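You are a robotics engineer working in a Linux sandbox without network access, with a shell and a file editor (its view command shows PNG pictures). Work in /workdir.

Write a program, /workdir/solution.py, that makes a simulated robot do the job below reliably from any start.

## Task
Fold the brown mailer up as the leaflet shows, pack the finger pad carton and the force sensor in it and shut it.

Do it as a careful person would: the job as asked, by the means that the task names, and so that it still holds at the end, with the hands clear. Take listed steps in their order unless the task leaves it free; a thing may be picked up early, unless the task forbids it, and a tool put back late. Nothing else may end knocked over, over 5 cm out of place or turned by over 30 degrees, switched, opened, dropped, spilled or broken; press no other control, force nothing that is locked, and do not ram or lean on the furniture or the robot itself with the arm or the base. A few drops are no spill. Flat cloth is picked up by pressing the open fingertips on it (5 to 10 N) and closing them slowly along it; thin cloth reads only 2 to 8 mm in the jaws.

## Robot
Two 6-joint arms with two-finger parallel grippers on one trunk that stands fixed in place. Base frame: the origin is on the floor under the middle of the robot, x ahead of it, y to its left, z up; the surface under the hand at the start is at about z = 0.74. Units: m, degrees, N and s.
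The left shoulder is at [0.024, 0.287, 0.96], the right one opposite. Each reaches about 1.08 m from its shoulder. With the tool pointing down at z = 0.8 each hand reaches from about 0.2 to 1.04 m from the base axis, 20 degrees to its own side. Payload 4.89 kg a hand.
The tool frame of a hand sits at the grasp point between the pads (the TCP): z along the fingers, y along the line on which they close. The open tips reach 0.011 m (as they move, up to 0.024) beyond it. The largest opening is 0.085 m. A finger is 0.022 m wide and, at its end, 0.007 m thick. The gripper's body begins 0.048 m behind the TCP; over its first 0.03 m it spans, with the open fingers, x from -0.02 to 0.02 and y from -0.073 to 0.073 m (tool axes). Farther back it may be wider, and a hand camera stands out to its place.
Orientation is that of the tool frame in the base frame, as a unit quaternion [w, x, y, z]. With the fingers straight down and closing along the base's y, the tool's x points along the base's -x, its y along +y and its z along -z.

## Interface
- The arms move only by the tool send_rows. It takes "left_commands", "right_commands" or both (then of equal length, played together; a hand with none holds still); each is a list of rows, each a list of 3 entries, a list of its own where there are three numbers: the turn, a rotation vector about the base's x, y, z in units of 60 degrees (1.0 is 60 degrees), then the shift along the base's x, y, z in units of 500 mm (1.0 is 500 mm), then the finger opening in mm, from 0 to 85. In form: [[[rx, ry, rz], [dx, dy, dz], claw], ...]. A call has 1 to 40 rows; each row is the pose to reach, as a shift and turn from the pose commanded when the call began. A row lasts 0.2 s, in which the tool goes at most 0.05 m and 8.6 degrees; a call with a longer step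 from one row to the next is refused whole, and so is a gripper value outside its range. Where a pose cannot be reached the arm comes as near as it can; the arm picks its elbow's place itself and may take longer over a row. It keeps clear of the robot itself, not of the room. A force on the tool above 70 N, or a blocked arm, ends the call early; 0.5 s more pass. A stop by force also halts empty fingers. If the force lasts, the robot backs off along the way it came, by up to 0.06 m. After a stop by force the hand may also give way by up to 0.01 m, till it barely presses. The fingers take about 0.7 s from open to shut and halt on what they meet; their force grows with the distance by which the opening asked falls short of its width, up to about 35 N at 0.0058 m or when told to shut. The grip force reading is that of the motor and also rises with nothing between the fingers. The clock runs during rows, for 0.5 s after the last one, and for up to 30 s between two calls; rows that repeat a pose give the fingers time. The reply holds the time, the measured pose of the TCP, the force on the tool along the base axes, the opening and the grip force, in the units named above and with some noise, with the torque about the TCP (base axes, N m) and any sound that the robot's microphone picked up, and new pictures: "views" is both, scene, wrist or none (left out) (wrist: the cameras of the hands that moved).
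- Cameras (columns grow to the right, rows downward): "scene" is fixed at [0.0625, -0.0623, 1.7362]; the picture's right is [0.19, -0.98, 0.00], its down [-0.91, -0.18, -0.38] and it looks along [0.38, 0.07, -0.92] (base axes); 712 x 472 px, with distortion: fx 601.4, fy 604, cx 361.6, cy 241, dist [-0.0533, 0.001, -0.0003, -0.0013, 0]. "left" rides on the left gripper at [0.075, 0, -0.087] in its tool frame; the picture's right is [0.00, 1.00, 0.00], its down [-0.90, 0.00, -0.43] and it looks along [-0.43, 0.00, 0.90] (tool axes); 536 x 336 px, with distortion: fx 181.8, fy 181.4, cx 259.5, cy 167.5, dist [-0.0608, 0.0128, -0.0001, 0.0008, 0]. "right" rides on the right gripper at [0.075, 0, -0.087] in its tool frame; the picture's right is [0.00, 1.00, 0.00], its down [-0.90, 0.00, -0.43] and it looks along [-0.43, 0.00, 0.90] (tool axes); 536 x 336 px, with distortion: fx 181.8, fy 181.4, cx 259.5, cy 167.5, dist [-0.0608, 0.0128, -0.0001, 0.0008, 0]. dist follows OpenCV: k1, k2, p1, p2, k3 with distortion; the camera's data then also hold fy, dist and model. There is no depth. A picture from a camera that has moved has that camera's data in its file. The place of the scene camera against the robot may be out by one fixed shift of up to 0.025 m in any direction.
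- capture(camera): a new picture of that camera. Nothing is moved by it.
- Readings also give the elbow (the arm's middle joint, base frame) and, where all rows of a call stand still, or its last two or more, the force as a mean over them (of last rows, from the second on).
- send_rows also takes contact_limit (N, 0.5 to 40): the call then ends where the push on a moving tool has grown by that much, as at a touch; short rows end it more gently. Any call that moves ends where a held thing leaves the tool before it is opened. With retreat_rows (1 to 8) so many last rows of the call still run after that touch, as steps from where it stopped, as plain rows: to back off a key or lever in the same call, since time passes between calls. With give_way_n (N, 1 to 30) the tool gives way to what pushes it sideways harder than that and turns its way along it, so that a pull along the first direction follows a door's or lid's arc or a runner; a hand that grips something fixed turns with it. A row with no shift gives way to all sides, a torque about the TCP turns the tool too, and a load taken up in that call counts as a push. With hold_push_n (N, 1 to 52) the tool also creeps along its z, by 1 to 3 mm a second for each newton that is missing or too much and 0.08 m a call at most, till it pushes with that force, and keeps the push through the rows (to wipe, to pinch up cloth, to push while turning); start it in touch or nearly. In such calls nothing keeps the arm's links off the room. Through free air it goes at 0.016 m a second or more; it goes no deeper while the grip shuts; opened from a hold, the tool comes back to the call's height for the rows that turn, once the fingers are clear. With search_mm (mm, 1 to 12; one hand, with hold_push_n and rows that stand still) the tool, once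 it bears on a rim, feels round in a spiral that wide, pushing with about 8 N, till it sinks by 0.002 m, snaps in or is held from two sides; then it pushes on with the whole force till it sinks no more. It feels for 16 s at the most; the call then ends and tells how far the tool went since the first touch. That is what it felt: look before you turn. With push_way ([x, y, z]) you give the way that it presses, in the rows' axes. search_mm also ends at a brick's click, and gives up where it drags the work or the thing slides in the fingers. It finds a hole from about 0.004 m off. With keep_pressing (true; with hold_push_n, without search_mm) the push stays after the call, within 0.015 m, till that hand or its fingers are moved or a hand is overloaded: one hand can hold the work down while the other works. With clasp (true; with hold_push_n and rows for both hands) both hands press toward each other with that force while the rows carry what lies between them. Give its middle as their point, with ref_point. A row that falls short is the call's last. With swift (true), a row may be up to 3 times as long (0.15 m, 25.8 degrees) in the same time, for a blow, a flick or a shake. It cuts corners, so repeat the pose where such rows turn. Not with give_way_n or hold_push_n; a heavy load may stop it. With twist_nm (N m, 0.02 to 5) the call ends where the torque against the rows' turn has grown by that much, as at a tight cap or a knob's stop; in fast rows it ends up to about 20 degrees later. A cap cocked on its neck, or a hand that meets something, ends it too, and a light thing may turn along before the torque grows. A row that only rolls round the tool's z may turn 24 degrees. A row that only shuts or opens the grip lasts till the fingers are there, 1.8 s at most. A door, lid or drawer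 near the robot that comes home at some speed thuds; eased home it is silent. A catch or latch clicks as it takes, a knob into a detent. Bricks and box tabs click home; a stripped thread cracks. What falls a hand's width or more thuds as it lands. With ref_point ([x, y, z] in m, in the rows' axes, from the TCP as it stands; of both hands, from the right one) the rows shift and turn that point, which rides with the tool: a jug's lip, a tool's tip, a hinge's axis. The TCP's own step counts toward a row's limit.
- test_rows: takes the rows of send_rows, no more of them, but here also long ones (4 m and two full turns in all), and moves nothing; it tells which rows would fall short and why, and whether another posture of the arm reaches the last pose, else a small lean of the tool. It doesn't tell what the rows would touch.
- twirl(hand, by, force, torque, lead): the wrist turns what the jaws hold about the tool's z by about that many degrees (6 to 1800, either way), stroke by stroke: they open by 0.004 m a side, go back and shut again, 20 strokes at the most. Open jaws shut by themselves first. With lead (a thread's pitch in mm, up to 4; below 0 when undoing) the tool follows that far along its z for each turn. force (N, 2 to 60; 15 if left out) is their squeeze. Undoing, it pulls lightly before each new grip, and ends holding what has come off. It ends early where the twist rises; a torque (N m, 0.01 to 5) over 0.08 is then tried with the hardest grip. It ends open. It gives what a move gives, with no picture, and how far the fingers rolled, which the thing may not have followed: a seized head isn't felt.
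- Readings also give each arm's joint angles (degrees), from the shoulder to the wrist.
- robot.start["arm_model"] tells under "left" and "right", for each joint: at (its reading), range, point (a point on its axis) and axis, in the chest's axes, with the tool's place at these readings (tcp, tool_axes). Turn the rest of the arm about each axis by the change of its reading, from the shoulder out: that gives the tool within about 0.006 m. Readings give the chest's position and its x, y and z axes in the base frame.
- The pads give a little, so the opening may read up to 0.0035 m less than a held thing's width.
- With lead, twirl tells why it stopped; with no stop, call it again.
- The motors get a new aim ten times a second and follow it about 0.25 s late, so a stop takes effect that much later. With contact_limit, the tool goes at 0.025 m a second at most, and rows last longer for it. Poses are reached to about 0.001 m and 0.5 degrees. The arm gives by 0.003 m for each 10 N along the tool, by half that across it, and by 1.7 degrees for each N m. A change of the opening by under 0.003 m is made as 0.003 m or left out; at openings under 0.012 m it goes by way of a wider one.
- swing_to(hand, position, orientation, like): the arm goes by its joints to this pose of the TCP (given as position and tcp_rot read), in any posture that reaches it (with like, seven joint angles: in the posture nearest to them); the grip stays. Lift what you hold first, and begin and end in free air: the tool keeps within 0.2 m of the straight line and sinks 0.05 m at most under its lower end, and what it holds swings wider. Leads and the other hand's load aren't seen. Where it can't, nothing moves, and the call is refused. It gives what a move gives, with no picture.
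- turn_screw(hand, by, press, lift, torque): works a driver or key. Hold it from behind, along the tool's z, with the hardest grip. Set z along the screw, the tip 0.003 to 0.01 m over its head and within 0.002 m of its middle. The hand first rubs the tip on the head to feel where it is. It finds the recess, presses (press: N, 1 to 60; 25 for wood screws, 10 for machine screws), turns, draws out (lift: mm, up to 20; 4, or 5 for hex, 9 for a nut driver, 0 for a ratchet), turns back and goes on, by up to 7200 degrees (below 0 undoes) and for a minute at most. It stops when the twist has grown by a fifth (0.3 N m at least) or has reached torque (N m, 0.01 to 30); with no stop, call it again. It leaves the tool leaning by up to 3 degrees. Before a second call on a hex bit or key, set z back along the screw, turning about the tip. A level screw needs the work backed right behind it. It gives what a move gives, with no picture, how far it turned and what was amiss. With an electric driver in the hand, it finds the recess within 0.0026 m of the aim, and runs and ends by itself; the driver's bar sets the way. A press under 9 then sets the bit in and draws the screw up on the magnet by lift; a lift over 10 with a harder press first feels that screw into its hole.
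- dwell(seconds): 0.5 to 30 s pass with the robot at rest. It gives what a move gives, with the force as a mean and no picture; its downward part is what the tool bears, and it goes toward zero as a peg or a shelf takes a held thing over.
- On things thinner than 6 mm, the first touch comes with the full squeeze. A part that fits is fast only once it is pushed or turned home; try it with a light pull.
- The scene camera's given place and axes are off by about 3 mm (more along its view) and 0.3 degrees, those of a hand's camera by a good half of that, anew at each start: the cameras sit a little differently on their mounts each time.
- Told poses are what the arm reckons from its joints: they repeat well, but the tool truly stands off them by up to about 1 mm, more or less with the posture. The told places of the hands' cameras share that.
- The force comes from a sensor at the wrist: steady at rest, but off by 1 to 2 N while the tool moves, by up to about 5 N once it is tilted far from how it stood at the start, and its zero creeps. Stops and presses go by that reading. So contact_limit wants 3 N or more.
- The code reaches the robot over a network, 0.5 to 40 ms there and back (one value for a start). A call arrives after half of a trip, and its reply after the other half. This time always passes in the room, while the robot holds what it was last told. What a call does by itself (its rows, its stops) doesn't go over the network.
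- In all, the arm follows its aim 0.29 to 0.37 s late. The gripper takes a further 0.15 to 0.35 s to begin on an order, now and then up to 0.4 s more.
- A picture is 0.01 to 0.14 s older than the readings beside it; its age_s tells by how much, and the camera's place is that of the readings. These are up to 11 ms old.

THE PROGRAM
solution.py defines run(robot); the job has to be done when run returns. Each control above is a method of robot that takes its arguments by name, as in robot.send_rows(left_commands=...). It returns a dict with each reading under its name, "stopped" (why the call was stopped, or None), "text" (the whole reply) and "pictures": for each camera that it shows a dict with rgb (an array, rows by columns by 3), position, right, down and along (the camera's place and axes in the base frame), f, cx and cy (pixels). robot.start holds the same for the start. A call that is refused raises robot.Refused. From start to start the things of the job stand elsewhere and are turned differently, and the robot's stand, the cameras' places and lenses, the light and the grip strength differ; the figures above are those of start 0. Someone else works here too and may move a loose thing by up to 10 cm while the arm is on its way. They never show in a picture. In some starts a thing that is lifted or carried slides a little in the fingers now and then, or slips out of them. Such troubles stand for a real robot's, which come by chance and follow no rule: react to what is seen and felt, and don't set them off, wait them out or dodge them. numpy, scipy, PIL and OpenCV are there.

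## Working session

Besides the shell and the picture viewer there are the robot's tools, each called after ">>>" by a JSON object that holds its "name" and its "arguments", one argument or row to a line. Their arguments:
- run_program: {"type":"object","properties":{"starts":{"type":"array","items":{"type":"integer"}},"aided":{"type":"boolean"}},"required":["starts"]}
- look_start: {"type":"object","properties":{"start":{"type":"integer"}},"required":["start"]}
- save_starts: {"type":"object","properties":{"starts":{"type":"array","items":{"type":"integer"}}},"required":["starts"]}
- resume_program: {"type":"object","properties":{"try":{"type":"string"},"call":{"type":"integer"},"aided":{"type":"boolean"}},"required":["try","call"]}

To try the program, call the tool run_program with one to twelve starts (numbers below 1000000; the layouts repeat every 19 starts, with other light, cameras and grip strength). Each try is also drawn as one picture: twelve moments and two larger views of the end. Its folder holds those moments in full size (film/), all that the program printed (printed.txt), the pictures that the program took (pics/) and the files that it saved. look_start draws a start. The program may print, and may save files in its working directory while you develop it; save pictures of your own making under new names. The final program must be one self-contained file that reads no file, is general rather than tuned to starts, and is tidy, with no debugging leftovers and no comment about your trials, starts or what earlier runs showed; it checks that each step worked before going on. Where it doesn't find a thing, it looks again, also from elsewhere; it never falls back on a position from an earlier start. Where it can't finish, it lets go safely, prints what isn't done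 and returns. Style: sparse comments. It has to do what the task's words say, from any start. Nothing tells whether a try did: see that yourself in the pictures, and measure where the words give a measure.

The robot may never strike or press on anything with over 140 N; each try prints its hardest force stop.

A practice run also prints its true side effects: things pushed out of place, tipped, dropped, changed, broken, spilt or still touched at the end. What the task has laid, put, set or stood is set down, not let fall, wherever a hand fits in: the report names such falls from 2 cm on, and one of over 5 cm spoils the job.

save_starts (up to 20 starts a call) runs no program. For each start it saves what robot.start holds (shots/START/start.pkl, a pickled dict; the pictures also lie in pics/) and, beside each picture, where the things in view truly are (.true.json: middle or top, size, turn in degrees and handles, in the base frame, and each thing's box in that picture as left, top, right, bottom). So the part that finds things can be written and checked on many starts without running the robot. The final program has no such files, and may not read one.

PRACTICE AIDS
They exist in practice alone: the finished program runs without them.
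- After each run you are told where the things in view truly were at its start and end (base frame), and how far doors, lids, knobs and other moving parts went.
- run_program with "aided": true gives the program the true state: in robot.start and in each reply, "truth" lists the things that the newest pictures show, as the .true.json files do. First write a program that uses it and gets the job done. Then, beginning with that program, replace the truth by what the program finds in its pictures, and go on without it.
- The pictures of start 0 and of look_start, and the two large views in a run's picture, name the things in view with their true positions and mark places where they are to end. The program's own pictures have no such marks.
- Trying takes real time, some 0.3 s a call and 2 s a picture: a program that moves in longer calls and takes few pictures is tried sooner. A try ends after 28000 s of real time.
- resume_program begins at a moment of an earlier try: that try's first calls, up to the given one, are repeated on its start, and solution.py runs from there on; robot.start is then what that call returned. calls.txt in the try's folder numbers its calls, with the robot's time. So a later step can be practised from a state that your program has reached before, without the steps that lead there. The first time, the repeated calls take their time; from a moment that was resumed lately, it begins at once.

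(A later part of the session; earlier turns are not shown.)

>>> {"name": "run_program", "arguments": {
  "starts": [7],
  "aided": true
}}

```text
start 7: the program ran to its end; ended at 62 s after 44 calls; force stops 0; side effects: spares mailer is still touched; picture: runs/014_start7/film.png
truly, at the start (base frame, m): brown mailer middle [0.472, 0.091, 0.741], turned -96.0 degrees; finger pad carton middle [0.645, -0.217, 0.749], turned 154.0 degrees; brown mailer inside top [0.476, 0.091, 0.743], turned -96.0 degrees; force sensor middle [0.596, 0.273, 0.749], turned 17.0 degrees; brown mailer right inner wall middle [0.451, -0.102, 0.741], turned to -0.0 degrees (shut 90.0, open 0.0); brown mailer right wall top middle [0.454, -0.068, 0.741], turned to -0.0 degrees (shut 90.0, open 0.0); brown mailer right back ear middle [0.536, -0.027, 0.741], turned to 0.0 degrees (shut 90.0, open 0.0); brown mailer right outer wall middle [0.458, -0.033, 0.741], turned to -0.0 degrees (shut 90.0, open 0.0); brown mailer right lid wing middle [0.613, -0.03, 0.741], turned to 0.0 degrees (shut 90.0, open 0.0); brown mailer left inner wall middle [0.493, 0.284, 0.741], turned to -0.0 degrees (shut 90.0, open 0.0); brown mailer left wall top middle [0.489, 0.25, 0.741], turned to -0.0 degrees (shut 90.0, open 0.0); brown mailer right front ear middle [0.384, -0.01, 0.741], turned to -0.0 degrees (shut 90.0, open 0.0); brown mailer left back ear middle [0.56, 0.192, 0.741], turned to 0.0 degrees (shut 90.0, open 0.0); brown mailer left outer wall middle [0.485, 0.215, 0.741], turned to -0.0 degrees (shut 90.0, open 0.0); brown mailer left lid wing middle [0.636, 0.178, 0.741], turned to 0.0 degrees (shut 90.0, open 0.0); pen pot middle [0.848, 0.63, 0.789], turned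 -90.0 degrees
truly, at the end (base frame, m): brown mailer middle [0.426, 0.041, 0.741], turned -91.0 degrees; finger pad carton middle [0.645, -0.217, 0.749], turned 154.0 degrees; brown mailer inside top [0.43, 0.041, 0.743], turned -91.0 degrees; force sensor middle [0.596, 0.273, 0.749], turned 17.0 degrees; brown mailer right outer wall middle [0.424, -0.084, 0.742], turned to 0.1 degrees (shut 90.0, open 0.0); brown mailer front wall middle [0.348, 0.042, 0.741], turned to 0.0 degrees (shut 90.0, open 0.0); brown mailer back wall middle [0.504, 0.04, 0.741], turned to 0.0 degrees (shut 90.0, open 0.0); brown mailer left front ear middle [0.351, 0.153, 0.742], turned to 0.0 degrees (shut 90.0, open 0.0); brown mailer right back ear middle [0.501, -0.07, 0.742], turned to 0.2 degrees (shut 90.0, open 0.0); brown mailer right front ear middle [0.348, -0.068, 0.742], turned to 0.2 degrees (shut 90.0, open 0.0); brown mailer right wall top middle [0.423, -0.119, 0.742], turned to -0.0 degrees (shut 90.0, open 0.0); brown mailer right inner wall middle [0.423, -0.152, 0.742], turned to -0.0 degrees (shut 90.0, open 0.0); brown mailer left outer wall middle [0.428, 0.166, 0.742], turned to 0.0 degrees (shut 90.0, open 0.0); brown mailer lid middle [0.58, 0.039, 0.742], turned to -0.0 degrees (shut 90.0, open 0.0); brown mailer right lid wing middle [0.578, -0.066, 0.742], turned to 0.1 degrees (shut 90.0, open 0.0); brown mailer left back ear middle [0.504, 0.15, 0.742], turned to 0.5 degrees (shut 90.0, open 0.0)
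truly, parts that move: brown mailer right inner wall turns from 90 (shut) to 0 (open) degrees: -0 at the start, -0 to -0 on the way, -0 at the end; brown mailer right wall top turns from 90 (shut) to 0 (open) degrees: -0 at the start, -0 to -0 on the way, -0 at the end; brown mailer right back ear turns from 90 (shut) to 0 (open) degrees: 0 at the start, 0 to 0.2 on the way, 0.2 at the end; brown mailer right outer wall turns from 90 (shut) to 0 (open) degrees: -0 at the start, -0 to 0.1 on the way, 0.1 at the end; brown mailer right lid wing turns from 90 (shut) to 0 (open) degrees: 0 at the start, 0 to 0.1 on the way, 0.1 at the end; brown mailer left inner wall turns from 90 (shut) to 0 (open) degrees: -0 at the start, -0 to -0 on the way, -0 at the end; brown mailer left wall top turns from 90 (shut) to 0 (open) degrees: -0 at the start, -0 to -0 on the way, -0 at the end; brown mailer right front ear turns from 90 (shut) to 0 (open) degrees: -0 at the start, -0 to 0.2 on the way, 0.2 at the end
 T ([0.472, 0.091, 0.741], -96.0, 0) {}
STOP stopped in row 4 (left hand): the force on the tool changed by as much
3.469294833432612
[-1.0158 -1.8321  9.29  ] 0.0712
[-3.3  3.2 10.1] None
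STOP stopped in row 3 (left hand): the held thing left the tool; the comman
 T ([0.423, 0.041, 0.742], -90.0, 0) {}
press [49.2 -0.1  1.3] [ 2.  -3.2 18.1]
STOP stopped in row 5 (left hand): the force on the tool changed by as much
side [-1.9  0.2] [-0.5 -1.1  3.3]
[0.2 0.3] [-0.  -3.7  3.9]
[1.  1.7] [-0.1 -3.4 -0.8]
 T ([0.424, 0.041, 0.741], -90.0, 0) {'fw': 1.4}
[2.5 6.5] [-1.5 -4.5 -1.1]
 T ([0.425, 0.041, 0.741], -91.0, 0) {'fw': 5.3}
[ 4.5 13.1] [-0.1 -0.1  0. ]
 T ([0.425, 0.041, 0.741], -91.0, 0) {}
STOP stopped in row 5 (left hand): the force on the tool changed by as much
pad [-2.7  0.3] [-0.1 -1.3  2.6]
[2.6 0.6] [-0.3 -1.6  2.2]
[3.  2.2] [ 0.8 -4.7 -0.4]
 T ([0.425, 0.041, 0.741], -91.0, 0) {'fw': 1.8}
[3.6 6.9] [-1.7 -5.1 -1.9]
 T ([0.425, 0.041, 0.741], -91.0, 0) {'fw': 6.2}
[ 6.  12.6] [-0.1 -0.1  0. ]
 T ([0.425, 0.041, 0.741], -91.0, 0) {}
STOP stopped in row 5 (left hand): the force on the tool changed by as much
side [-1.5  0.3] [-0.7 -1.1  2.9]
[2.5 0. ] [-0.5 -2.4  3.5]
[2.6 1.7] [ 0.7 -4.8 -0.4]
 T ([0.426, 0.041, 0.741], -91.0, 0) {'fw': 1.3}
[3.1 6.9] [-1.1 -4.2 -1.3]
 T ([0.426, 0.041, 0.741], -91.0, 0) {'fw': 5.7}
[ 5.6 13. ] [-0.1 -0.2  0.2]
 T ([0.426, 0.041, 0.741], -91.0, 0) {}
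```

```bash
cd /workdir && ls dev runs && cat dev/lib0.py dev/job1.py
```

```text
dev:
chk.py
e1.py
e2.py
e3.py
e4.py
job1.py
job2.py
lib0.py
model.py
vis0.py

runs:
002_start0
003_start0
004_start0
005_start0
006_start0
007_start0
008_start0
009_start0
010_start0
011_start0
012_start0
013_start7
014_start7
import numpy as np, cv2, pickle, json, time
from scipy.spatial.transform import Rotation as Rot, Slerp
np.set_printoptions(precision=4, suppress=True, linewidth=160)
A = np.array
def quat2R(q): return Rot.from_quat([q[1], q[2], q[3], q[0]]).as_matrix()
def R2quat(R):
    q = Rot.from_matrix(R).as_quat(); return [float(q[3]), float(q[0]), float(q[1]), float(q[2])]
def rot(axis, deg):
    a = A(axis, float); return Rot.from_rotvec(a / np.linalg.norm(a) * np.radians(deg)).as_matrix()
def rz(d): return rot([0,0,1], d)
def rx(d): return rot([1,0,0], d)
def ry(d): return rot([0,1,0], d)
DOWN = np.diag([-1., 1., -1.])
class Bot:
    def __init__(s, robot):
        s.r = robot; s.last = robot.start; s.cmd = {}; s.claw = {}
        for h in ('left', 'right'):
            s.sync(h); s.claw[h] = min(85., s.last[h + '_opening'] * 1000)
    def pose(s, h): return A(s.last[h + '_position']), quat2R(s.last[h + '_tcp_rot'])
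    def sync(s, h): s.cmd[h] = s.pose(h)
    def force(s, h): return A(s.last[h + '_contact_force'])
    def rows(s, h, way, step, turn):
        p, R = s.cmd[h]; c = s.claw[h]; out = []
        for w in way:
            p1 = p if w[0] is None else A(w[0], float); R1 = R if w[1] is None else w[1]
            c1 = w[2] if len(w) > 2 and w[2] is not None else c
            rv = Rot.from_matrix(R1 @ R.T).as_rotvec()
            n = max(1, int(np.ceil(np.linalg.norm(p1 - p) / step - 1e-6)), int(np.ceil(np.degrees(np.linalg.norm(rv)) / turn - 1e-6)))
            for k in range(1, n + 1):
                out.append((p + (p1 - p) * k / n, Rot.from_rotvec(rv * k / n).as_matrix() @ R, c + (c1 - c) * k / n))
            p, R, c = p1, R1, c1
        return out
    def go(s, left=None, right=None, step=0.04, turn=8., views='none', **kw):
        plan = {h: s.rows(h, w, step, turn) for h, w in (('left', left), ('right', right)) if w}
        n = max(len(v) for v in plan.values())
        for v in plan.values(): v += [v[-1]] * (n - len(v))
        i = 0
        while i < n:
            j = min(n, i + 40)
            for v in plan.values(): pass
            for h, v in plan.items():
                for k in range(i, j):
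                    if np.linalg.norm(Rot.from_matrix(v[k][1] @ s.cmd[h][1].T).as_rotvec()) > 2.9: j = k; break
            args = {}
            for h, v in plan.items():
                p0, R0 = s.cmd[h]
                args[h + '_commands'] = [[(np.degrees(Rot.from_matrix(R @ R0.T).as_rotvec()) / 60).tolist(), ((p - p0) / .5).tolist(), float(np.clip(c, 0, 85))] for p, R, c in v[i:j]]
            s.last = s.r.send_rows(views=views if j == n else 'none', **args, **kw)
            for h, v in plan.items():
                s.cmd[h] = v[j - 1][:2]; s.claw[h] = v[j - 1][2]
            if 'out of reach' in s.last['text']:
                print('REACH', [l for l in s.last['text'].split('\n') if 'out of reach' in l])
                for h in plan: s.sync(h)
            if s.last['stopped'] or 'hold_push_n' in kw or 'give_way_n' in kw:
                for h in plan: s.sync(h)
            if s.last['stopped']:
                print('STOP', s.last['stopped'][:70]); break
            i = j
        for h in plan:
            e = np.linalg.norm(s.pose(h)[0] - s.cmd[h][0])
            if e > 0.004: print('SHORT', h, round(e, 4))
        return s.last
    def one(s, h, way, **kw): return s.go(**{h: way}, **kw)
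    def snap(s, cam):
        r = s.r.capture(camera=cam); s.lastpic = r
        return r['pictures'][cam]
def truth(b, cams=('scene',), show=True, tag=''):
    th = {}
    for c in cams:
        b.snap(c)
        for t in b.lastpic.get('truth', []): th[t['name'].replace('brown mailer ', '')] = t
    if show:
        m = th.get('brown mailer')
        print(tag, 'T', m and (m['centre'], m['yaw'], m['tilt']), {''.join(w[0] for w in k.split()): t['now'] for k, t in th.items() if 'now' in t and abs(t['now']) > .5})
    return th
class Frame:
    def __init__(s, c, yaw, z=0.74): s.c = A([c[0], c[1], z]); s.R = rz(yaw); s.yaw = yaw
    def p(s, x, y, z): return s.c + s.R @ A([x, y, z]) / 1000
    def inv(s, p): return s.R.T @ (A(p) - s.c) * 1000
def ori(z, x):
    z = A(z, float); z /= np.linalg.norm(z); x = A(x, float); x -= z * (x @ z); x /= np.linalg.norm(x)
    return np.stack([x, np.cross(z, x), z], 1)
def tiplen(c): return float(np.interp(c, [0, 20, 40, 60, 73, 85], [24, 24.1, 22.4, 18.8, 15.2, 10.8]))
def TP(F, R, pt, c=0, off=(0, 0, 0)):
    "pose with the tip-plane point off (tool axes, mm) at pt"
    return (F.p(*pt) - F.R @ R @ (A(off, float) + [0, 0, tiplen(c)]) / 1000, F.R @ R, c)
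X_, Y_, Z_ = np.eye(3)
def sind(a): return np.sin(np.radians(a))
def cosd(a): return np.cos(np.radians(a))
def tool(lean=0, toward=(0, 0), cam=(0, -1)):
    "tool axes; the wrist leans by lean degrees toward a level direction, camera on side cam"
    t = A([*toward, 0.]); t = t / (np.linalg.norm(t) or 1)
    R = ori([0, 0, -1], [*cam, 0])
    return rot(np.cross(Z_, t), lean) @ R if lean else R
def reach(R, n, c=0):
    "how far the fingertips' outline stands out from their middle along n"
    return 11 * abs(R[:, 0] @ n) + (c / 2 + 7) * abs(R[:, 1] @ n)
class Job(Bot):
    def at(s, R, pt, c=0): return TP(s.F, R, pt, c)
    def tip(s, h, c=None):
        p, R = s.pose(h); return s.F.inv(p + R[:, 2] * tiplen(s.claw[h] if c is None else c) / 1000)
    def fm(s, h): return s.F.R.T @ A(s.last.get(h + '_mean force', s.last[h + '_contact_force']))
    def look(s, cams=('scene',), tag='', frame=True):
        th = truth(s, cams, True, tag); s.th = th
        if frame and 'brown mailer' in th:
            m = th['brown mailer']; pv = dict(fw=(0, -46.4), bw=(0, 46.4), low=(-93.3, 0), row=(93.3, 0), l=(0, 109.3), tf=(0, 199.1), lwt=(-156.3, 0), rwt=(156.3, 0), liw=(-163.1, 0), riw=(163.1, 0))
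            P, Q = [(0, 0)], [m['centre'][:2]]
            for k, t in th.items():
                n = ''.join(w[0] for w in k.split())
                if n in pv and 'pivot' in t and t['pivot'][2] < .7425: P.append(pv[n]); Q.append(t['pivot'][:2])
            P = A(P) / 1000; Q = A(Q); a, b = P - P.mean(0), Q - Q.mean(0)
            yaw = np.degrees(np.arctan2((a[:, 0] * b[:, 1] - a[:, 1] * b[:, 0]).sum(), (a * b).sum())) if len(P) > 1 else m['yaw']
            yaw = np.clip(yaw, m['yaw'] - .5, m['yaw'] + .5)
            s.F = Frame(Q.mean(0) - rz(yaw)[:2, :2] @ P.mean(0), yaw)
        return th
    def home(s, h, c=0):
        sg = -1 if h == 'left' else 1
        return s.at(tool(), (sg * 290, -10, 200), c)
    def up(s, h, z):
        p = s.cmd[h][0].copy(); p[2] = max(p[2], .74 + z / 1000); return (p, None)
    def press(s, h, R, x, y, c, n=25, over=60):
        s.one(h, [s.at(R, (x, y, over), c), s.at(R, (x, y, 8 + reach(R, Z_, c)), c)])
        s.one(h, [(None, None)] * 6, hold_push_n=n, push_way=[0, 0, -1], keep_pressing=True)
        print('press', s.tip(h).round(1), s.fm(h).round(1))
    def slide(s, h, to, yaw):
        F0 = s.F; F1 = Frame(to, yaw); R = tool()
        s.one(h, [s.at(R, (0, 20, 100), 70), s.at(R, (0, 20, 8), 70)])
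        s.one(h, [(None, None)] * 4, hold_push_n=12)
        z = s.tip(h)[2]; s.F = F1
        s.one(h, [s.at(R, (0, 20, z), 70)], step=.01, turn=3, hold_push_n=12)
        print('slid', s.tip(h).round(1), s.fm(h).round(1))
        s.one(h, [s.up(h, 100)])
    def pry(s, h, edge, way, length, cam, top=45, c=60):
        "lift a flat flap by its edge"
        way = A([*way, 0.]); edge = A([*edge, 0.])
        R = tool(5, -way[:2], cam); across = rot(np.cross(Z_, -way), 5) @ way
        def pad(d, z): return s.at(R, edge + way * d + Z_ * z + across * c / 2, c)
        def cur(): p = s.tip(h) - across * c / 2 - edge; return p @ way, p[2]
        s.one(h, [pad(-7, 60), pad(-7, 6)])
        s.one(h, [pad(-7, -3)], step=.002, contact_limit=3)
        z0 = cur()[1] - .1
        s.one(h, [pad(-3, z0)] * 3); f0 = s.fm(h); d = -2
        while d < 8:
            s.one(h, [pad(d, z0)] * 4); f = s.fm(h) - f0
            print('  pry', d, np.round(cur(), 1), f.round(1))
            if -f @ way > 4: break
            d += 1 if -f @ way > 1 else 1.5
        r = length - d
        s.one(h, [pad(length - r * cosd(a), z0 + r * sind(a)) for a in np.arange(2, top + 1, 2)] + [(None, None)] * 3)
        print('  top', np.round(cur(), 1), (s.fm(h) - f0).round(1))
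        s.look((h,), 'held', False)
        dd, z = length - r * cosd(top), r * sind(top)
        s.one(h, [pad(dd - 12, z + 6), pad(-12, z + 15), pad(-12, 70)], step=.01)
        s.look((h,), 'pried', False)
    def arc(s, R, pivot, out, nrm, r, a, c=0):
        "fingertips on the outside of a flap folded by a; out: along the flat flap, nrm: its inside"
        u = A(out) * cosd(a) + A(nrm) * sind(a); n = A(nrm) * cosd(a) - A(out) * sind(a)
        return s.at(R, A(pivot) + u * r - n * (1.5 + reach(R, n, c)), c)
```

```bash
cd /workdir && cat dev/job2.py dev/e4.py dev/model.py dev/chk.py dev/vis0.py
```

```text
def s_place(s, x0):
    s.look()
    s.go(left=[s.home('left')], right=[s.home('right')])
    s.slide('left', (x0, 0), -90)
    s.go(left=[s.home('left')])
    s.look()
def s_back1(s):
    s.press('right', tool(), 50, 0, 60, over=120)
    s.one('left', [s.at(tool(5, (0, 1), (-1, 0)), (-30, 200, 150), 60)])
    s.pry('left', (-25, 255.5), (0, -1), 56.4, (-1, 0))
    T = lambda lean, y, z: s.at(tool(lean, (0, 1), (-1, 0)), (-15, y, z))
    s.one('left', [T(15, 268, 70), T(15, 268, 70), T(15, 268, 5)])
    for w in (T(15, 250, 8), T(20, 235, 25), T(25, 215, 60), T(30, 180, 105), T(30, 130, 145), T(25, 75, 170), T(20, 45, 175)):
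        s.one('left', [w], step=.008, turn=3); print(s.tip('left').round(), s.fm('left').round(1)); s.look(('scene',), '', False)
    s.one('left', [T(30, 130, 170), T(30, 200, 230)], step=.02)
    s.look(('scene',), 'back1')
def s_front1(s):
    s.go(left=[s.at(tool(5, (0, -1), (-1, 0)), (-220, 100, 230), 60), s.at(tool(5, (0, -1), (-1, 0)), (-150, -80, 150), 60)])
    s.pry('left', (-45, -109.6), (0, 1), 63.2, (-1, 0))
    T = lambda lean, y, z: s.at(tool(lean, (-.6, -1), (-1, 0)), (-50, y, z))
    s.one('left', [T(18, -124, 70), T(18, -124, 70), T(18, -124, 7)])
    for w in (T(18, -105, 9), T(18, -85, 22), T(18, -70, 38), T(18, -56, 48)):
        s.one('left', [w], step=.005, turn=3); print(s.tip('left').round(), s.fm('left').round(1)); s.look(('scene',), '', False)
    s.one('left', [T(18, -100, 50), T(18, -100, 100)], step=.02)
    s.look(('scene',), 'front1')
def run(robot):
    s = Job(robot)
    s_place(s, .405); s_back1(s); s_front1(s)
def run(robot):
    s = Job(robot)
    s.look(); h = 'left'
    s.go(left=[s.home('left')], right=[s.home('right')])
    R = tool(); F1 = Frame((.405, 0), -90)
    s.one(h, [s.at(R, (0, 20, 100), 70), s.at(R, (0, 20, 8), 70)])
    s.one(h, [s.at(R, (0, 20, 0), 70)], step=.002, contact_limit=3)
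    z = s.tip(h)[2]; print(z)
    s.one(h, [s.at(R, (0, 20, z - 4), 70)] * 4); print(s.fm(h), s.last['left_opening'])
    s.F = F1
    s.one(h, [s.at(R, (0, 20, z - 4), 70)], step=.01, turn=3); print(s.fm(h), s.last['stopped'])
    s.one(h, [s.up(h, 100)])
    s.go(left=[s.home('left')])
    s.look()
    s.press('right', tool(), 50, 0, 60, over=120)
    edge = A([-45, -109.6, 0]); way = Y_
    for name, R, c, off in (('side', tool(), 0, -way * 11), ('pad', tool(3, (0, -1), (-1, 0)), 80, rx(3) @ way * 40), ('side', tool(), 0, -way * 11)):
        def pad(d, z): return s.at(R, edge + way * d + Z_ * z + off, c)
        def cur(): p = s.tip(h) - off - edge; return p @ way, p[2]
        s.one(h, [pad(-7, 80), pad(-7, 80), pad(-7, 6)])
        s.one(h, [pad(-7, -3)], step=.002, contact_limit=3)
        z0 = cur()[1] - .4
        s.one(h, [pad(-2, z0)] * 3); print(name, np.round(cur(), 1), s.fm(h).round(1))
        W = (s.F.R @ way).tolist()
        s.one(h, [(None, None)] * 8, hold_push_n=6, push_way=W); print(np.round(cur(), 1), s.fm(h).round(1))
        for dz in (3, 5, 5):
            s.one(h, [(s.cmd[h][0] + Z_ * dz / 1000, None)], step=.001, hold_push_n=6, push_way=W); print(np.round(cur(), 1), s.fm(h).round(1))
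            s.look((h,), '', False)
        s.one(h, [pad(-12, 20)])
import numpy as np, cv2, pickle, sys, os
sys.path.insert(0, os.path.dirname(__file__))
from lib0 import *
from vis0 import project
from scipy.spatial import ConvexHull
ARM = pickle.load(open('/workdir/shots/0/start.pkl', 'rb'))['arm_model']
CH = A([0, 0, .96]); J = [0, 1, 3, 4, 5, 6]
def fk(h, q):
    m = ARM[h]; R = np.eye(3); t = np.zeros(3); pts = []; axs = []
    for k, j in enumerate(J):
        p = A(m['point'][j]) + CH; a = A(m['axis'][j])
        pts.append(R @ p + t); axs.append(R @ a)
        Rj = rot(a, q[k] - m['at'][j])
        t = R @ (p - Rj @ p) + t; R = R @ Rj
    T = A(m['tool_axes']).T
    u, _, v = np.linalg.svd(T); T = u @ v
    return R @ (A(m['tcp']) + CH) + t, R @ T, A(pts), A(axs)
def q0(h): return A([ARM[h]['at'][j] for j in J])
def qlim(h): return A([ARM[h]['range'][j] for j in J])
def ik(h, p, R, q):
    q = A(q, float)
    for it in range(60):
        p1, R1, pts, axs = fk(h, q)
        e = np.r_[p - p1, Rot.from_matrix(R @ R1.T).as_rotvec() * .3]
        if np.linalg.norm(e) < 1e-5: break
        Jm = np.vstack([np.cross(axs, p1 - pts).T, axs.T * .3])
        dq = np.degrees(np.linalg.solve(Jm.T @ Jm + 1e-5 * np.eye(6), Jm.T @ e))
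        q += dq * min(1, 12 / np.abs(dq).max())
    return q, np.linalg.norm(e)
def box(x, y, z): return A([[a, b, c] for a in x for b in y for c in z], float)
def prism(yz, w): return A([[s * w, y, z] for y, z in yz for s in (-1, 1)], float)
def link(a, b, r, w):
    return prism([(p[0] + r * np.cos(t), p[1] + r * np.sin(t)) for p in (a, b) for t in np.arange(8) * np.pi / 4], w)
def cyl(r, z0, z1): return A([[r * np.cos(t), r * np.sin(t), z] for t in np.arange(12) * np.pi / 6 for z in (z0, z1)])
def gripper(c):
    "convex parts, tool frame, mm"
    h = c / 2; t = tiplen(c); out = {}
    for s, n in ((1, '+'), (-1, '-')):
        M = A([1, s, 1])
        out['pad' + n] = prism([(h, t), (h + 7, t), (h + 10, t - 10), (h + 13, t - 37.5), (h, t - 37.5)], 11) * M
        out['fol' + n] = link((h + 8, t - 42), (h + 25, t - 51), 6, 13.5) * M
        out['out' + n] = link((h + 25, t - 51), (h + 19.6, t - 98), 6.5, 13.5) * M
        out['inn' + n] = np.vstack([link((h + 7.8, t - 44.6), (12.7, -76.6), 6, 14), link((12.7, -76.6), (12.7, -76.6), 6, 19.5)]) * M
        out['kn' + n] = link((h + 19.6, t - 98), (30.6, -83), 7, 10) * M
    out['palm'] = prism([(-20, -62), (20, -62), (40, -78), (-40, -78)], 22)
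    out['base'] = np.vstack([cyl(37.5, -85, -142), cyl(28, -68, -69)])
    out['cam'] = (box((-21, 21), (-21, 21), (-23, 0)) @ ry(-25.5).T) + [75, 0, -87]
    out['arm'] = box((30, 75), (-8, 8), (-125, -105))
    out['w3'] = cyl(40, -142, -200)
    return out
def caps(h, q):
    p, R, P, X = fk(h, q)
    sh = P[1] ; el = P[2]; a = X[1] * (1 if (P[1] - P[0]) @ X[1] > 0 else -1)
    w1, w2 = P[3], P[4]; w3 = p - R[:, 2] * .242
    u = (w3 - w2) / np.linalg.norm(w3 - w2)
    return [(P[0] - [0, 0, .16], P[0], .065), (P[0], sh, .065), (sh, el + a * .13, .058), (el + a * .15, el - a * .03, .058), (el, w1, .045),
            (w1 - a * .04, w2, .045), (w2 - u * .055, w3, .045), (w3 - R[:, 2] * .055, p - R[:, 2] * .145, .045)]
HALF = dict(
    ear=[(89.7, 49), (130, 49), (134, 53), (134, 92), (106, 107), (89.7, 107)],
    wing=[(82, 111), (95, 113), (110, 122), (125, 137), (136.5, 150), (136.5, 173), (82, 192)])
def panels(a):
    "name -> (polygon xy, R, t) mid-plane in mailer frame, mm"
    out = {}
    def add(n, poly, parent, pivot, axis):
        R0, t0 = out[parent][1:] if parent else (np.eye(3), A([0, 0, 1.5]))
        Rj = rot(axis, a.get(n, 0)); pv = A([*pivot, 0.])
        out[n] = (A(poly, float), R0 @ Rj, t0 + R0 @ (pv - Rj @ pv))
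    rect = lambda x0, x1, y0, y1: [(x0, y0), (x1, y0), (x1, y1), (x0, y1)]
    add('base', rect(-93.3, 93.3, -46.4, 46.4), None, (0, 0), (1, 0, 0))
    add('fw', rect(-90, 90, -109.6, -46.4), 'base', (0, -46.4), (-1, 0, 0))
    add('bw', rect(-90, 90, 46.4, 109.3), 'base', (0, 46.4), (1, 0, 0))
    add('l', rect(-82.5, 82.5, 109.3, 199.1), 'bw', (0, 109.3), (1, 0, 0))
    add('tf', [(-78, 199.1), (78, 199.1), (78, 236), (72, 250), (58, 255.5), (-58, 255.5), (-72, 250), (-78, 236)], 'l', (0, 199.1), (1, 0, 0))
    for s, n in ((1, 'r'), (-1, 'l')):
        ax = (0, -s, 0)
        add(n + 'fe', A(HALF['ear']) * [s, -1], 'fw', (s * 89.7, 0), ax)
        add(n + 'be', A(HALF['ear']) * [s, 1], 'bw', (s * 89.7, 0), ax)
        add(n + 'lw', A(HALF['wing']) * [s, 1], 'l', (s * 82, 0), ax)
        add(n + 'ow', A(rect(93.3, 156.3, -48, 48)) * [s, 1], 'base', (s * 93.3, 0), ax)
        add(n + 'wt', A(rect(156.3, 163.1, -44, 44)) * [s, 1], n + 'ow', (s * 156.3, 0), ax)
        add(n + 'iw', A([(163.1, -44), (225, -41), (225, 41), (163.1, 44)]) * [s, 1], n + 'wt', (s * 163.1, 0), ax)
    return out
def slab(pn): 
    poly, R, t = pn
    return A([[x, y, z] for x, y in poly for z in (-1.5, 1.5)]) @ R.T + t
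def cdist(P, Q):
    "signed distance of convex sets (approx outside)"
    D = (P[:, None] - Q[None]).reshape(-1, 3)
    return ConvexHull(D, qhull_options='QJ').equations[:, 3].max()
def segd(a, b, c, d):
    t = np.linspace(0, 1, 14)[:, None]
    return np.linalg.norm((a + (b - a) * t)[:, None] - (c + (d - c) * t)[None], axis=2).min()
def gworld(F, pose):
    p, R, c = pose
    return {n: (v @ R.T + (p - F.c) * 1000) @ F.R for n, v in gripper(c).items()}
def near(G, S, lim):
    out = {}
    for n, v in G.items():
        for m, w in S.items():
            gap = np.maximum(v.min(0) - w.max(0), w.min(0) - v.max(0)).max()
            if gap > lim: continue
            d = cdist(v, w)
            if d < lim and (m not in out or d < out[m][1]): out[m] = (n, round(d))
    return out
def solids(F, ang, edge=None):
    S = {n: slab(p) for n, p in panels(ang).items()}
    S['table'] = box((-600, 600), (-145, 600), (-30, 0))
    S['leaflet'] = A([[x, y, z] for x in (-400, 400) for y, z in ((285, 0), (478, 265), (500, 0))], float)
    return S
QS = {}
def check(F, poses, ang, lim=4, tag='', pr=True):
    S = solids(F, ang); res = []; C = {}; G = {}
    for h, pose in poses.items():
        q, e = ik(h, pose[0], pose[1], QS.get(h, q0(h))); QS[h] = q
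        L = qlim(h); mg = np.minimum(q - L[:, 0], L[:, 1] - q)
        G[h] = gworld(F, pose); C[h] = caps(h, q)
        low = min(min(a[2], b[2]) - r for a, b, r in C[h][4:]) - .74
        lf = min(min((F.inv(x) - [0, 285, 0]) @ A([0, -.81, .59]) for x in (a, b)) - r * 1000 for a, b, r in C[h][3:])
        body = min(min(np.hypot(max(x[0] - .14, 0), max(x[2] - .80, 0)) for x in (a, b)) - r for a, b, r in C[h][4:])
        own = min(segd(a, b, c, d) - r - s for a, b, r in C[h][5:] for c, d, s in C[h][:3])
        res.append(f"{h[0]}: q={q.round().astype(int).tolist()}" + (' IKFAIL' if e > 1e-3 else '') + (f' LIM{mg.min():.0f}' if mg.min() < 8 else '') + (f' low{low*1000:.0f}' if low < .03 else '') + (f' leaf{lf:.0f}' if lf < 30 else '') + (f' body{body*1000:.0f}' if body < .05 else '') + (f' own{own*1000:.0f}' if own < .04 else '') + ' ' + ' '.join(f'{m}:{n}{d:+d}' for m, (n, d) in near(G[h], S, lim).items()))
    if len(poses) == 2:
        d = min(segd(a, b, c, d) - r - s for a, b, r in C['left'] for c, d, s in C['right'])
        g = near(G['left'], G['right'], 40)
        res.append(f"arms {d*1000:.0f} " + (str(min(((v[1], v[0], k) for k, v in g.items()))) if g else ''))
    if pr: print(tag, ' | '.join(res))
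    return G, C
def render(F, poses, ang, view=(-60, 25), scale=1.1, centre=(0, 20, 70), size=(520, 420)):
    az, el = np.radians(view)
    d = A([np.cos(az) * np.cos(el), np.sin(az) * np.cos(el), np.sin(el)]); r = np.cross([0, 0, 1], d); r /= np.linalg.norm(r); u = np.cross(d, r)
    items = [(slab(p), (110, 160, 205)) for p in panels(ang).values()]
    for h, pose in poses.items():
        items += [(v, (170, 110, 90) if h == 'left' else (100, 150, 100)) for v in gworld(F, pose).values()]
    im = np.full((size[1], size[0], 3), 255, np.uint8); zb = np.full((size[1], size[0]), -1e9)
    Y, X = np.mgrid[:size[1], :size[0]]
    for v, col in items:
        w = v - centre; S = np.c_[w @ r * scale + size[0] / 2, -w @ u * scale + size[1] / 2, w @ d * scale]
        H = ConvexHull(S, qhull_options='QJ')
        for sx, eq in zip(H.simplices, H.equations):
            if eq[2] < 1e-3: continue
            m = np.zeros(zb.shape, np.uint8); cv2.fillConvexPoly(m, (S[sx, :2] * 16).astype(np.int32), 1, shift=4)
            ys, xs = np.nonzero(m)
            z = np.clip(-(eq[0] * xs + eq[1] * ys + eq[3]) / eq[2], S[sx, 2].min(), S[sx, 2].max()); k = z > zb[ys, xs]
            zb[ys[k], xs[k]] = z[k]; im[ys[k], xs[k]] = A(col) * (.75 + .4 * eq[:3] @ A([.35, -.7, .6]))
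    return im
import sys; sys.path.insert(0,'/workdir/dev')
from model import *
exec(open('/workdir/dev/job1.py').read())
def mk(x0):
    s=Job.__new__(Job); s.F=Frame((x0,0),-90); QS.clear(); return s
import numpy as np, cv2
def project(cam, P):
    P=np.asarray(P,float); d=P-cam['position']
    z=d@cam['along']; x=d@cam['right']/z; y=d@cam['down']/z
    k1,k2,p1,p2,k3=cam['dist']; r2=x*x+y*y; g=1+k1*r2+k2*r2*r2+k3*r2**3
    xd=x*g+2*p1*x*y+p2*(r2+2*x*x); yd=y*g+p1*(r2+2*y*y)+2*p2*x*y
    return np.stack([cam['f']*xd+cam['cx'],cam['fy']*yd+cam['cy']],-1)
def ortho(cam,c,yaw,z,xr,yr,res):
    X,Y=np.meshgrid(np.arange(xr[0],xr[1],res),np.arange(yr[1],yr[0],-res))
    a=np.radians(yaw)
    P=np.stack([c[0]+X*np.cos(a)-Y*np.sin(a),c[1]+X*np.sin(a)+Y*np.cos(a),X*0+z],-1)
    uv=project(cam,P).astype(np.float32)
    return cv2.remap(cam['rgb'],uv[...,0],uv[...,1],cv2.INTER_CUBIC)
```

View /workdir/start0/pics/000_scene.png

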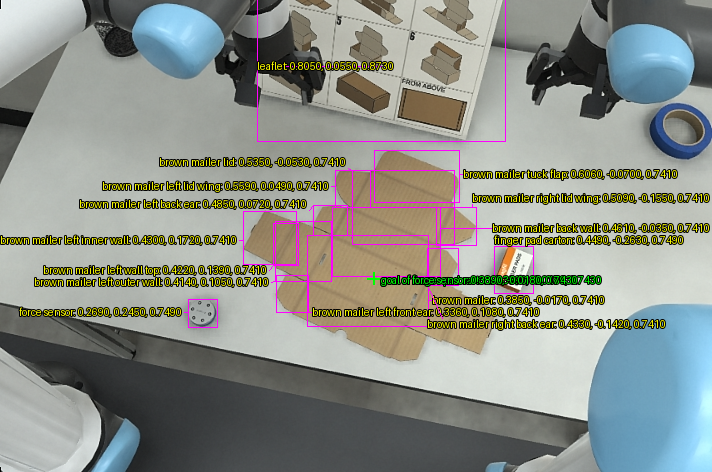

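```bash
cd /workdir && ls -la v | tail -60; ls runs/014_start7 runs/014_start7/film; cat runs/014_start7/printed.txt; cat shots/7/pics/*scene.true.json | head -c 5000
```

```text
total 12752
drwxr-xr-x 2 agent agent    4096 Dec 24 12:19 .
drwxr-xr-x 8 agent agent    4096 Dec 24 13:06 ..
-rw-r--r-- 1 agent agent 1824171 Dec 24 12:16 all0.png
-rw-r--r-- 1 agent agent 1715955 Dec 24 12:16 all12.png
-rw-r--r-- 1 agent agent 1493019 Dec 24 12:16 all16.png
-rw-r--r-- 1 agent agent 1792791 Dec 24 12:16 all4.png
-rw-r--r-- 1 agent agent 1890520 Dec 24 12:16 all8.png
-rw-r--r-- 1 agent agent 1532168 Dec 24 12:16 s0.png
-rw-r--r-- 1 agent agent 1045005 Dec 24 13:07 t.png
-rw-r--r-- 1 agent agent 1739625 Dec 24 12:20 t2.png
runs/014_start7:
calls.txt
film
film.png
pics
printed.txt
solution.py

runs/014_start7/film:
00_0s.png
01_0s.png
02_6s.png
03_14s.png
04_22s.png
05_27s.png
06_33s.png
07_38s.png
08_45s.png
09_56s.png
10_62s.png
11_62s.png
 T ([0.472, 0.091, 0.741], -96.0, 0) {}
STOP stopped in row 4 (left hand): the force on the tool changed by as much
3.469294833432612
[-1.0158 -1.8321  9.29  ] 0.0712
[-3.3  3.2 10.1] None
STOP stopped in row 3 (left hand): the held thing left the tool; the comman
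 T ([0.423, 0.041, 0.742], -90.0, 0) {}
press [49.2 -0.1  1.3] [ 2.  -3.2 18.1]
STOP stopped in row 5 (left hand): the force on the tool changed by as much
side [-1.9  0.2] [-0.5 -1.1  3.3]
[0.2 0.3] [-0.  -3.7  3.9]
[1.  1.7] [-0.1 -3.4 -0.8]
 T ([0.424, 0.041, 0.741], -90.0, 0) {'fw': 1.4}
[2.5 6.5] [-1.5 -4.5 -1.1]
 T ([0.425, 0.041, 0.741], -91.0, 0) {'fw': 5.3}
[ 4.5 13.1] [-0.1 -0.1  0. ]
 T ([0.425, 0.041, 0.741], -91.0, 0) {}
STOP stopped in row 5 (left hand): the force on the tool changed by as much
pad [-2.7  0.3] [-0.1 -1.3  2.6]
[2.6 0.6] [-0.3 -1.6  2.2]
[3.  2.2] [ 0.8 -4.7 -0.4]
 T ([0.425, 0.041, 0.741], -91.0, 0) {'fw': 1.8}
[3.6 6.9] [-1.7 -5.1 -1.9]
 T ([0.425, 0.041, 0.741], -91.0, 0) {'fw': 6.2}
[ 6.  12.6] [-0.1 -0.1  0. ]
 T ([0.425, 0.041, 0.741], -91.0, 0) {}
STOP stopped in row 5 (left hand): the force on the tool changed by as much
side [-1.5  0.3] [-0.7 -1.1  2.9]
[2.5 0. ] [-0.5 -2.4  3.5]
[2.6 1.7] [ 0.7 -4.8 -0.4]
 T ([0.426, 0.041, 0.741], -91.0, 0) {'fw': 1.3}
[3.1 6.9] [-1.1 -4.2 -1.3]
 T ([0.426, 0.041, 0.741], -91.0, 0) {'fw': 5.7}
[ 5.6 13. ] [-0.1 -0.2  0.2]
 T ([0.426, 0.041, 0.741], -91.0, 0) {}
{"time_s": 0.0, "things": [{"name": "brown mailer", "centre": [0.472, 0.091, 0.741], "size": [0.186, 0.093, 0.003], "yaw": -96.0, "tilt": 0, "foot_top_z": [0.74, 0.743], "box": [350, 237, 454, 304]}, {"name": "finger pad carton", "centre": [0.645, -0.217, 0.749], "size": [0.07, 0.045, 0.018], "yaw": 154.0, "tilt": 0, "foot_top_z": [0.74, 0.758], "box": [504, 126, 530, 164]}, {"name": "brown mailer inside", "top": [0.476, 0.091, 0.743], "size": [0.142, 0.066], "yaw": -96.0}, {"name": "force sensor", "centre": [0.596, 0.273, 0.749], "size": [0.045, 0.045, 0.018], "yaw": 17.0, "tilt": 0, "foot_top_z": [0.74, 0.758], "box": [281, 225, 304, 249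]}, {"name": "brown mailer right inner wall", "centre": [0.451, -0.102, 0.741], "handles": [[0.448, -0.125, 0.741]], "moves": "turns", "axis": [-0.99, 0.11, 0.0], "pivot": [0.454, -0.071, 0.741], "now": -0.0, "shut_open": [90.0, 0.0], "box": [478, 227, 519, 275]}, {"name": "brown mailer right wall top", "centre": [0.454, -0.068, 0.741], "moves": "turns", "axis": [-0.99, 0.11, 0.0], "pivot": [0.455, -0.064, 0.741], "now": -0.0, "shut_open": [90.0, 0.0], "box": [475, 232, 489, 276]}, {"name": "brown mailer right back ear", "centre": [0.536, -0.027, 0.741], "handles": [[0.531, -0.041, 0.741]], "moves": "turns", "axis": [-0.99, 0.11, 0.0], "pivot": [0.54, -0.007, 0.741], "now": 0.0, "shut_open": [90.0, 0.0], "box": [434, 207, 462, 236]}, {"name": "brown mailer right outer wall", "centre": [0.458, -0.033, 0.741], "moves": "turns", "axis": [-0.99, 0.11, 0.0], "pivot": [0.462, -0.002, 0.741], "now": -0.0, "shut_open": [90.0, 0.0], "box": [443, 231, 487, 284]}, {"name": "brown mailer right lid wing", "centre": [0.613, -0.03, 0.741], "handles": [[0.619, -0.054, 0.741]], "moves": "turns", "axis": [-0.99, 0.11, 0.0], "pivot": [0.615, -0.007, 0.741], "now": 0.0, "shut_open": [90.0, 0.0], "box": [421, 170, 452, 207]}, {"name": "brown mailer left inner wall", "centre": [0.493, 0.284, 0.741], "handles": [[0.496, 0.307, 0.741]], "moves": "turns", "axis": [0.99, -0.11, 0.0], "pivot": [0.49, 0.253, 0.741], "now": -0.0, "shut_open": [90.0, 0.0], "box": [283, 265, 323, 314]}, {"name": "brown mailer left wall top", "centre": [0.489, 0.25, 0.741], "moves": "turns", "axis": [0.99, -0.11, 0.0], "pivot": [0.489, 0.246, 0.741], "now": -0.0, "shut_open": [90.0, 0.0], "box": [314, 264, 326, 310]}, {"name": "brown mailer right front ear", "centre": [0.384, -0.01, 0.741], "handles": [[0.386, -0.025,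 0.741]], "moves": "turns", "axis": [-0.99, 0.11, 0.0], "pivot": [0.384, 0.01, 0.741], "now": -0.0, "shut_open": [90.0, 0.0], "box": [453, 282, 480, 315]}, {"name": "brown mailer left back ear", "centre": [0.56, 0.192, 0.741], "handles": [[0.558, 0.207, 0.741]], "moves": "turns", "axis": [0.99, -0.11, 0.0], "pivot": [0.56, 0.172, 0.741], "now": 0.0, "shut_open": [90.0, 0.0], "box": [325, 226, 351, 258]}, {"name": "brown mailer left outer wall", "centre": [0.485, 0.215, 0.741], "moves": "turns", "axis": [0.99, -0.11, 0.0], "pivot": [0.482, 0.184, 0.741], "now": -0.0, "shut_open": [90.0, 0.0], "box": [317, 256, 359, 310]}, {"name": "brown mailer left lid wing", "centre": [0.636, 0.178, 0.741], "handles": [[0.647, 0.201, 0.741]], "moves": "turns", "axis": [0.99, -0.11, 0.0], "pivot": [0.633, 0.156, 0.741], "now": 0.0, "shut_open": [90.0, 0.0], "box": [316, 185, 349, 223]}, {"name": "pen pot", "centre": [0.848, 0.63, 0.789], "size": [0.08, 0.08, 0.098], "yaw": -90.0, "tilt": 0, "foot_top_z": [0.74, 0.838]}]}
```

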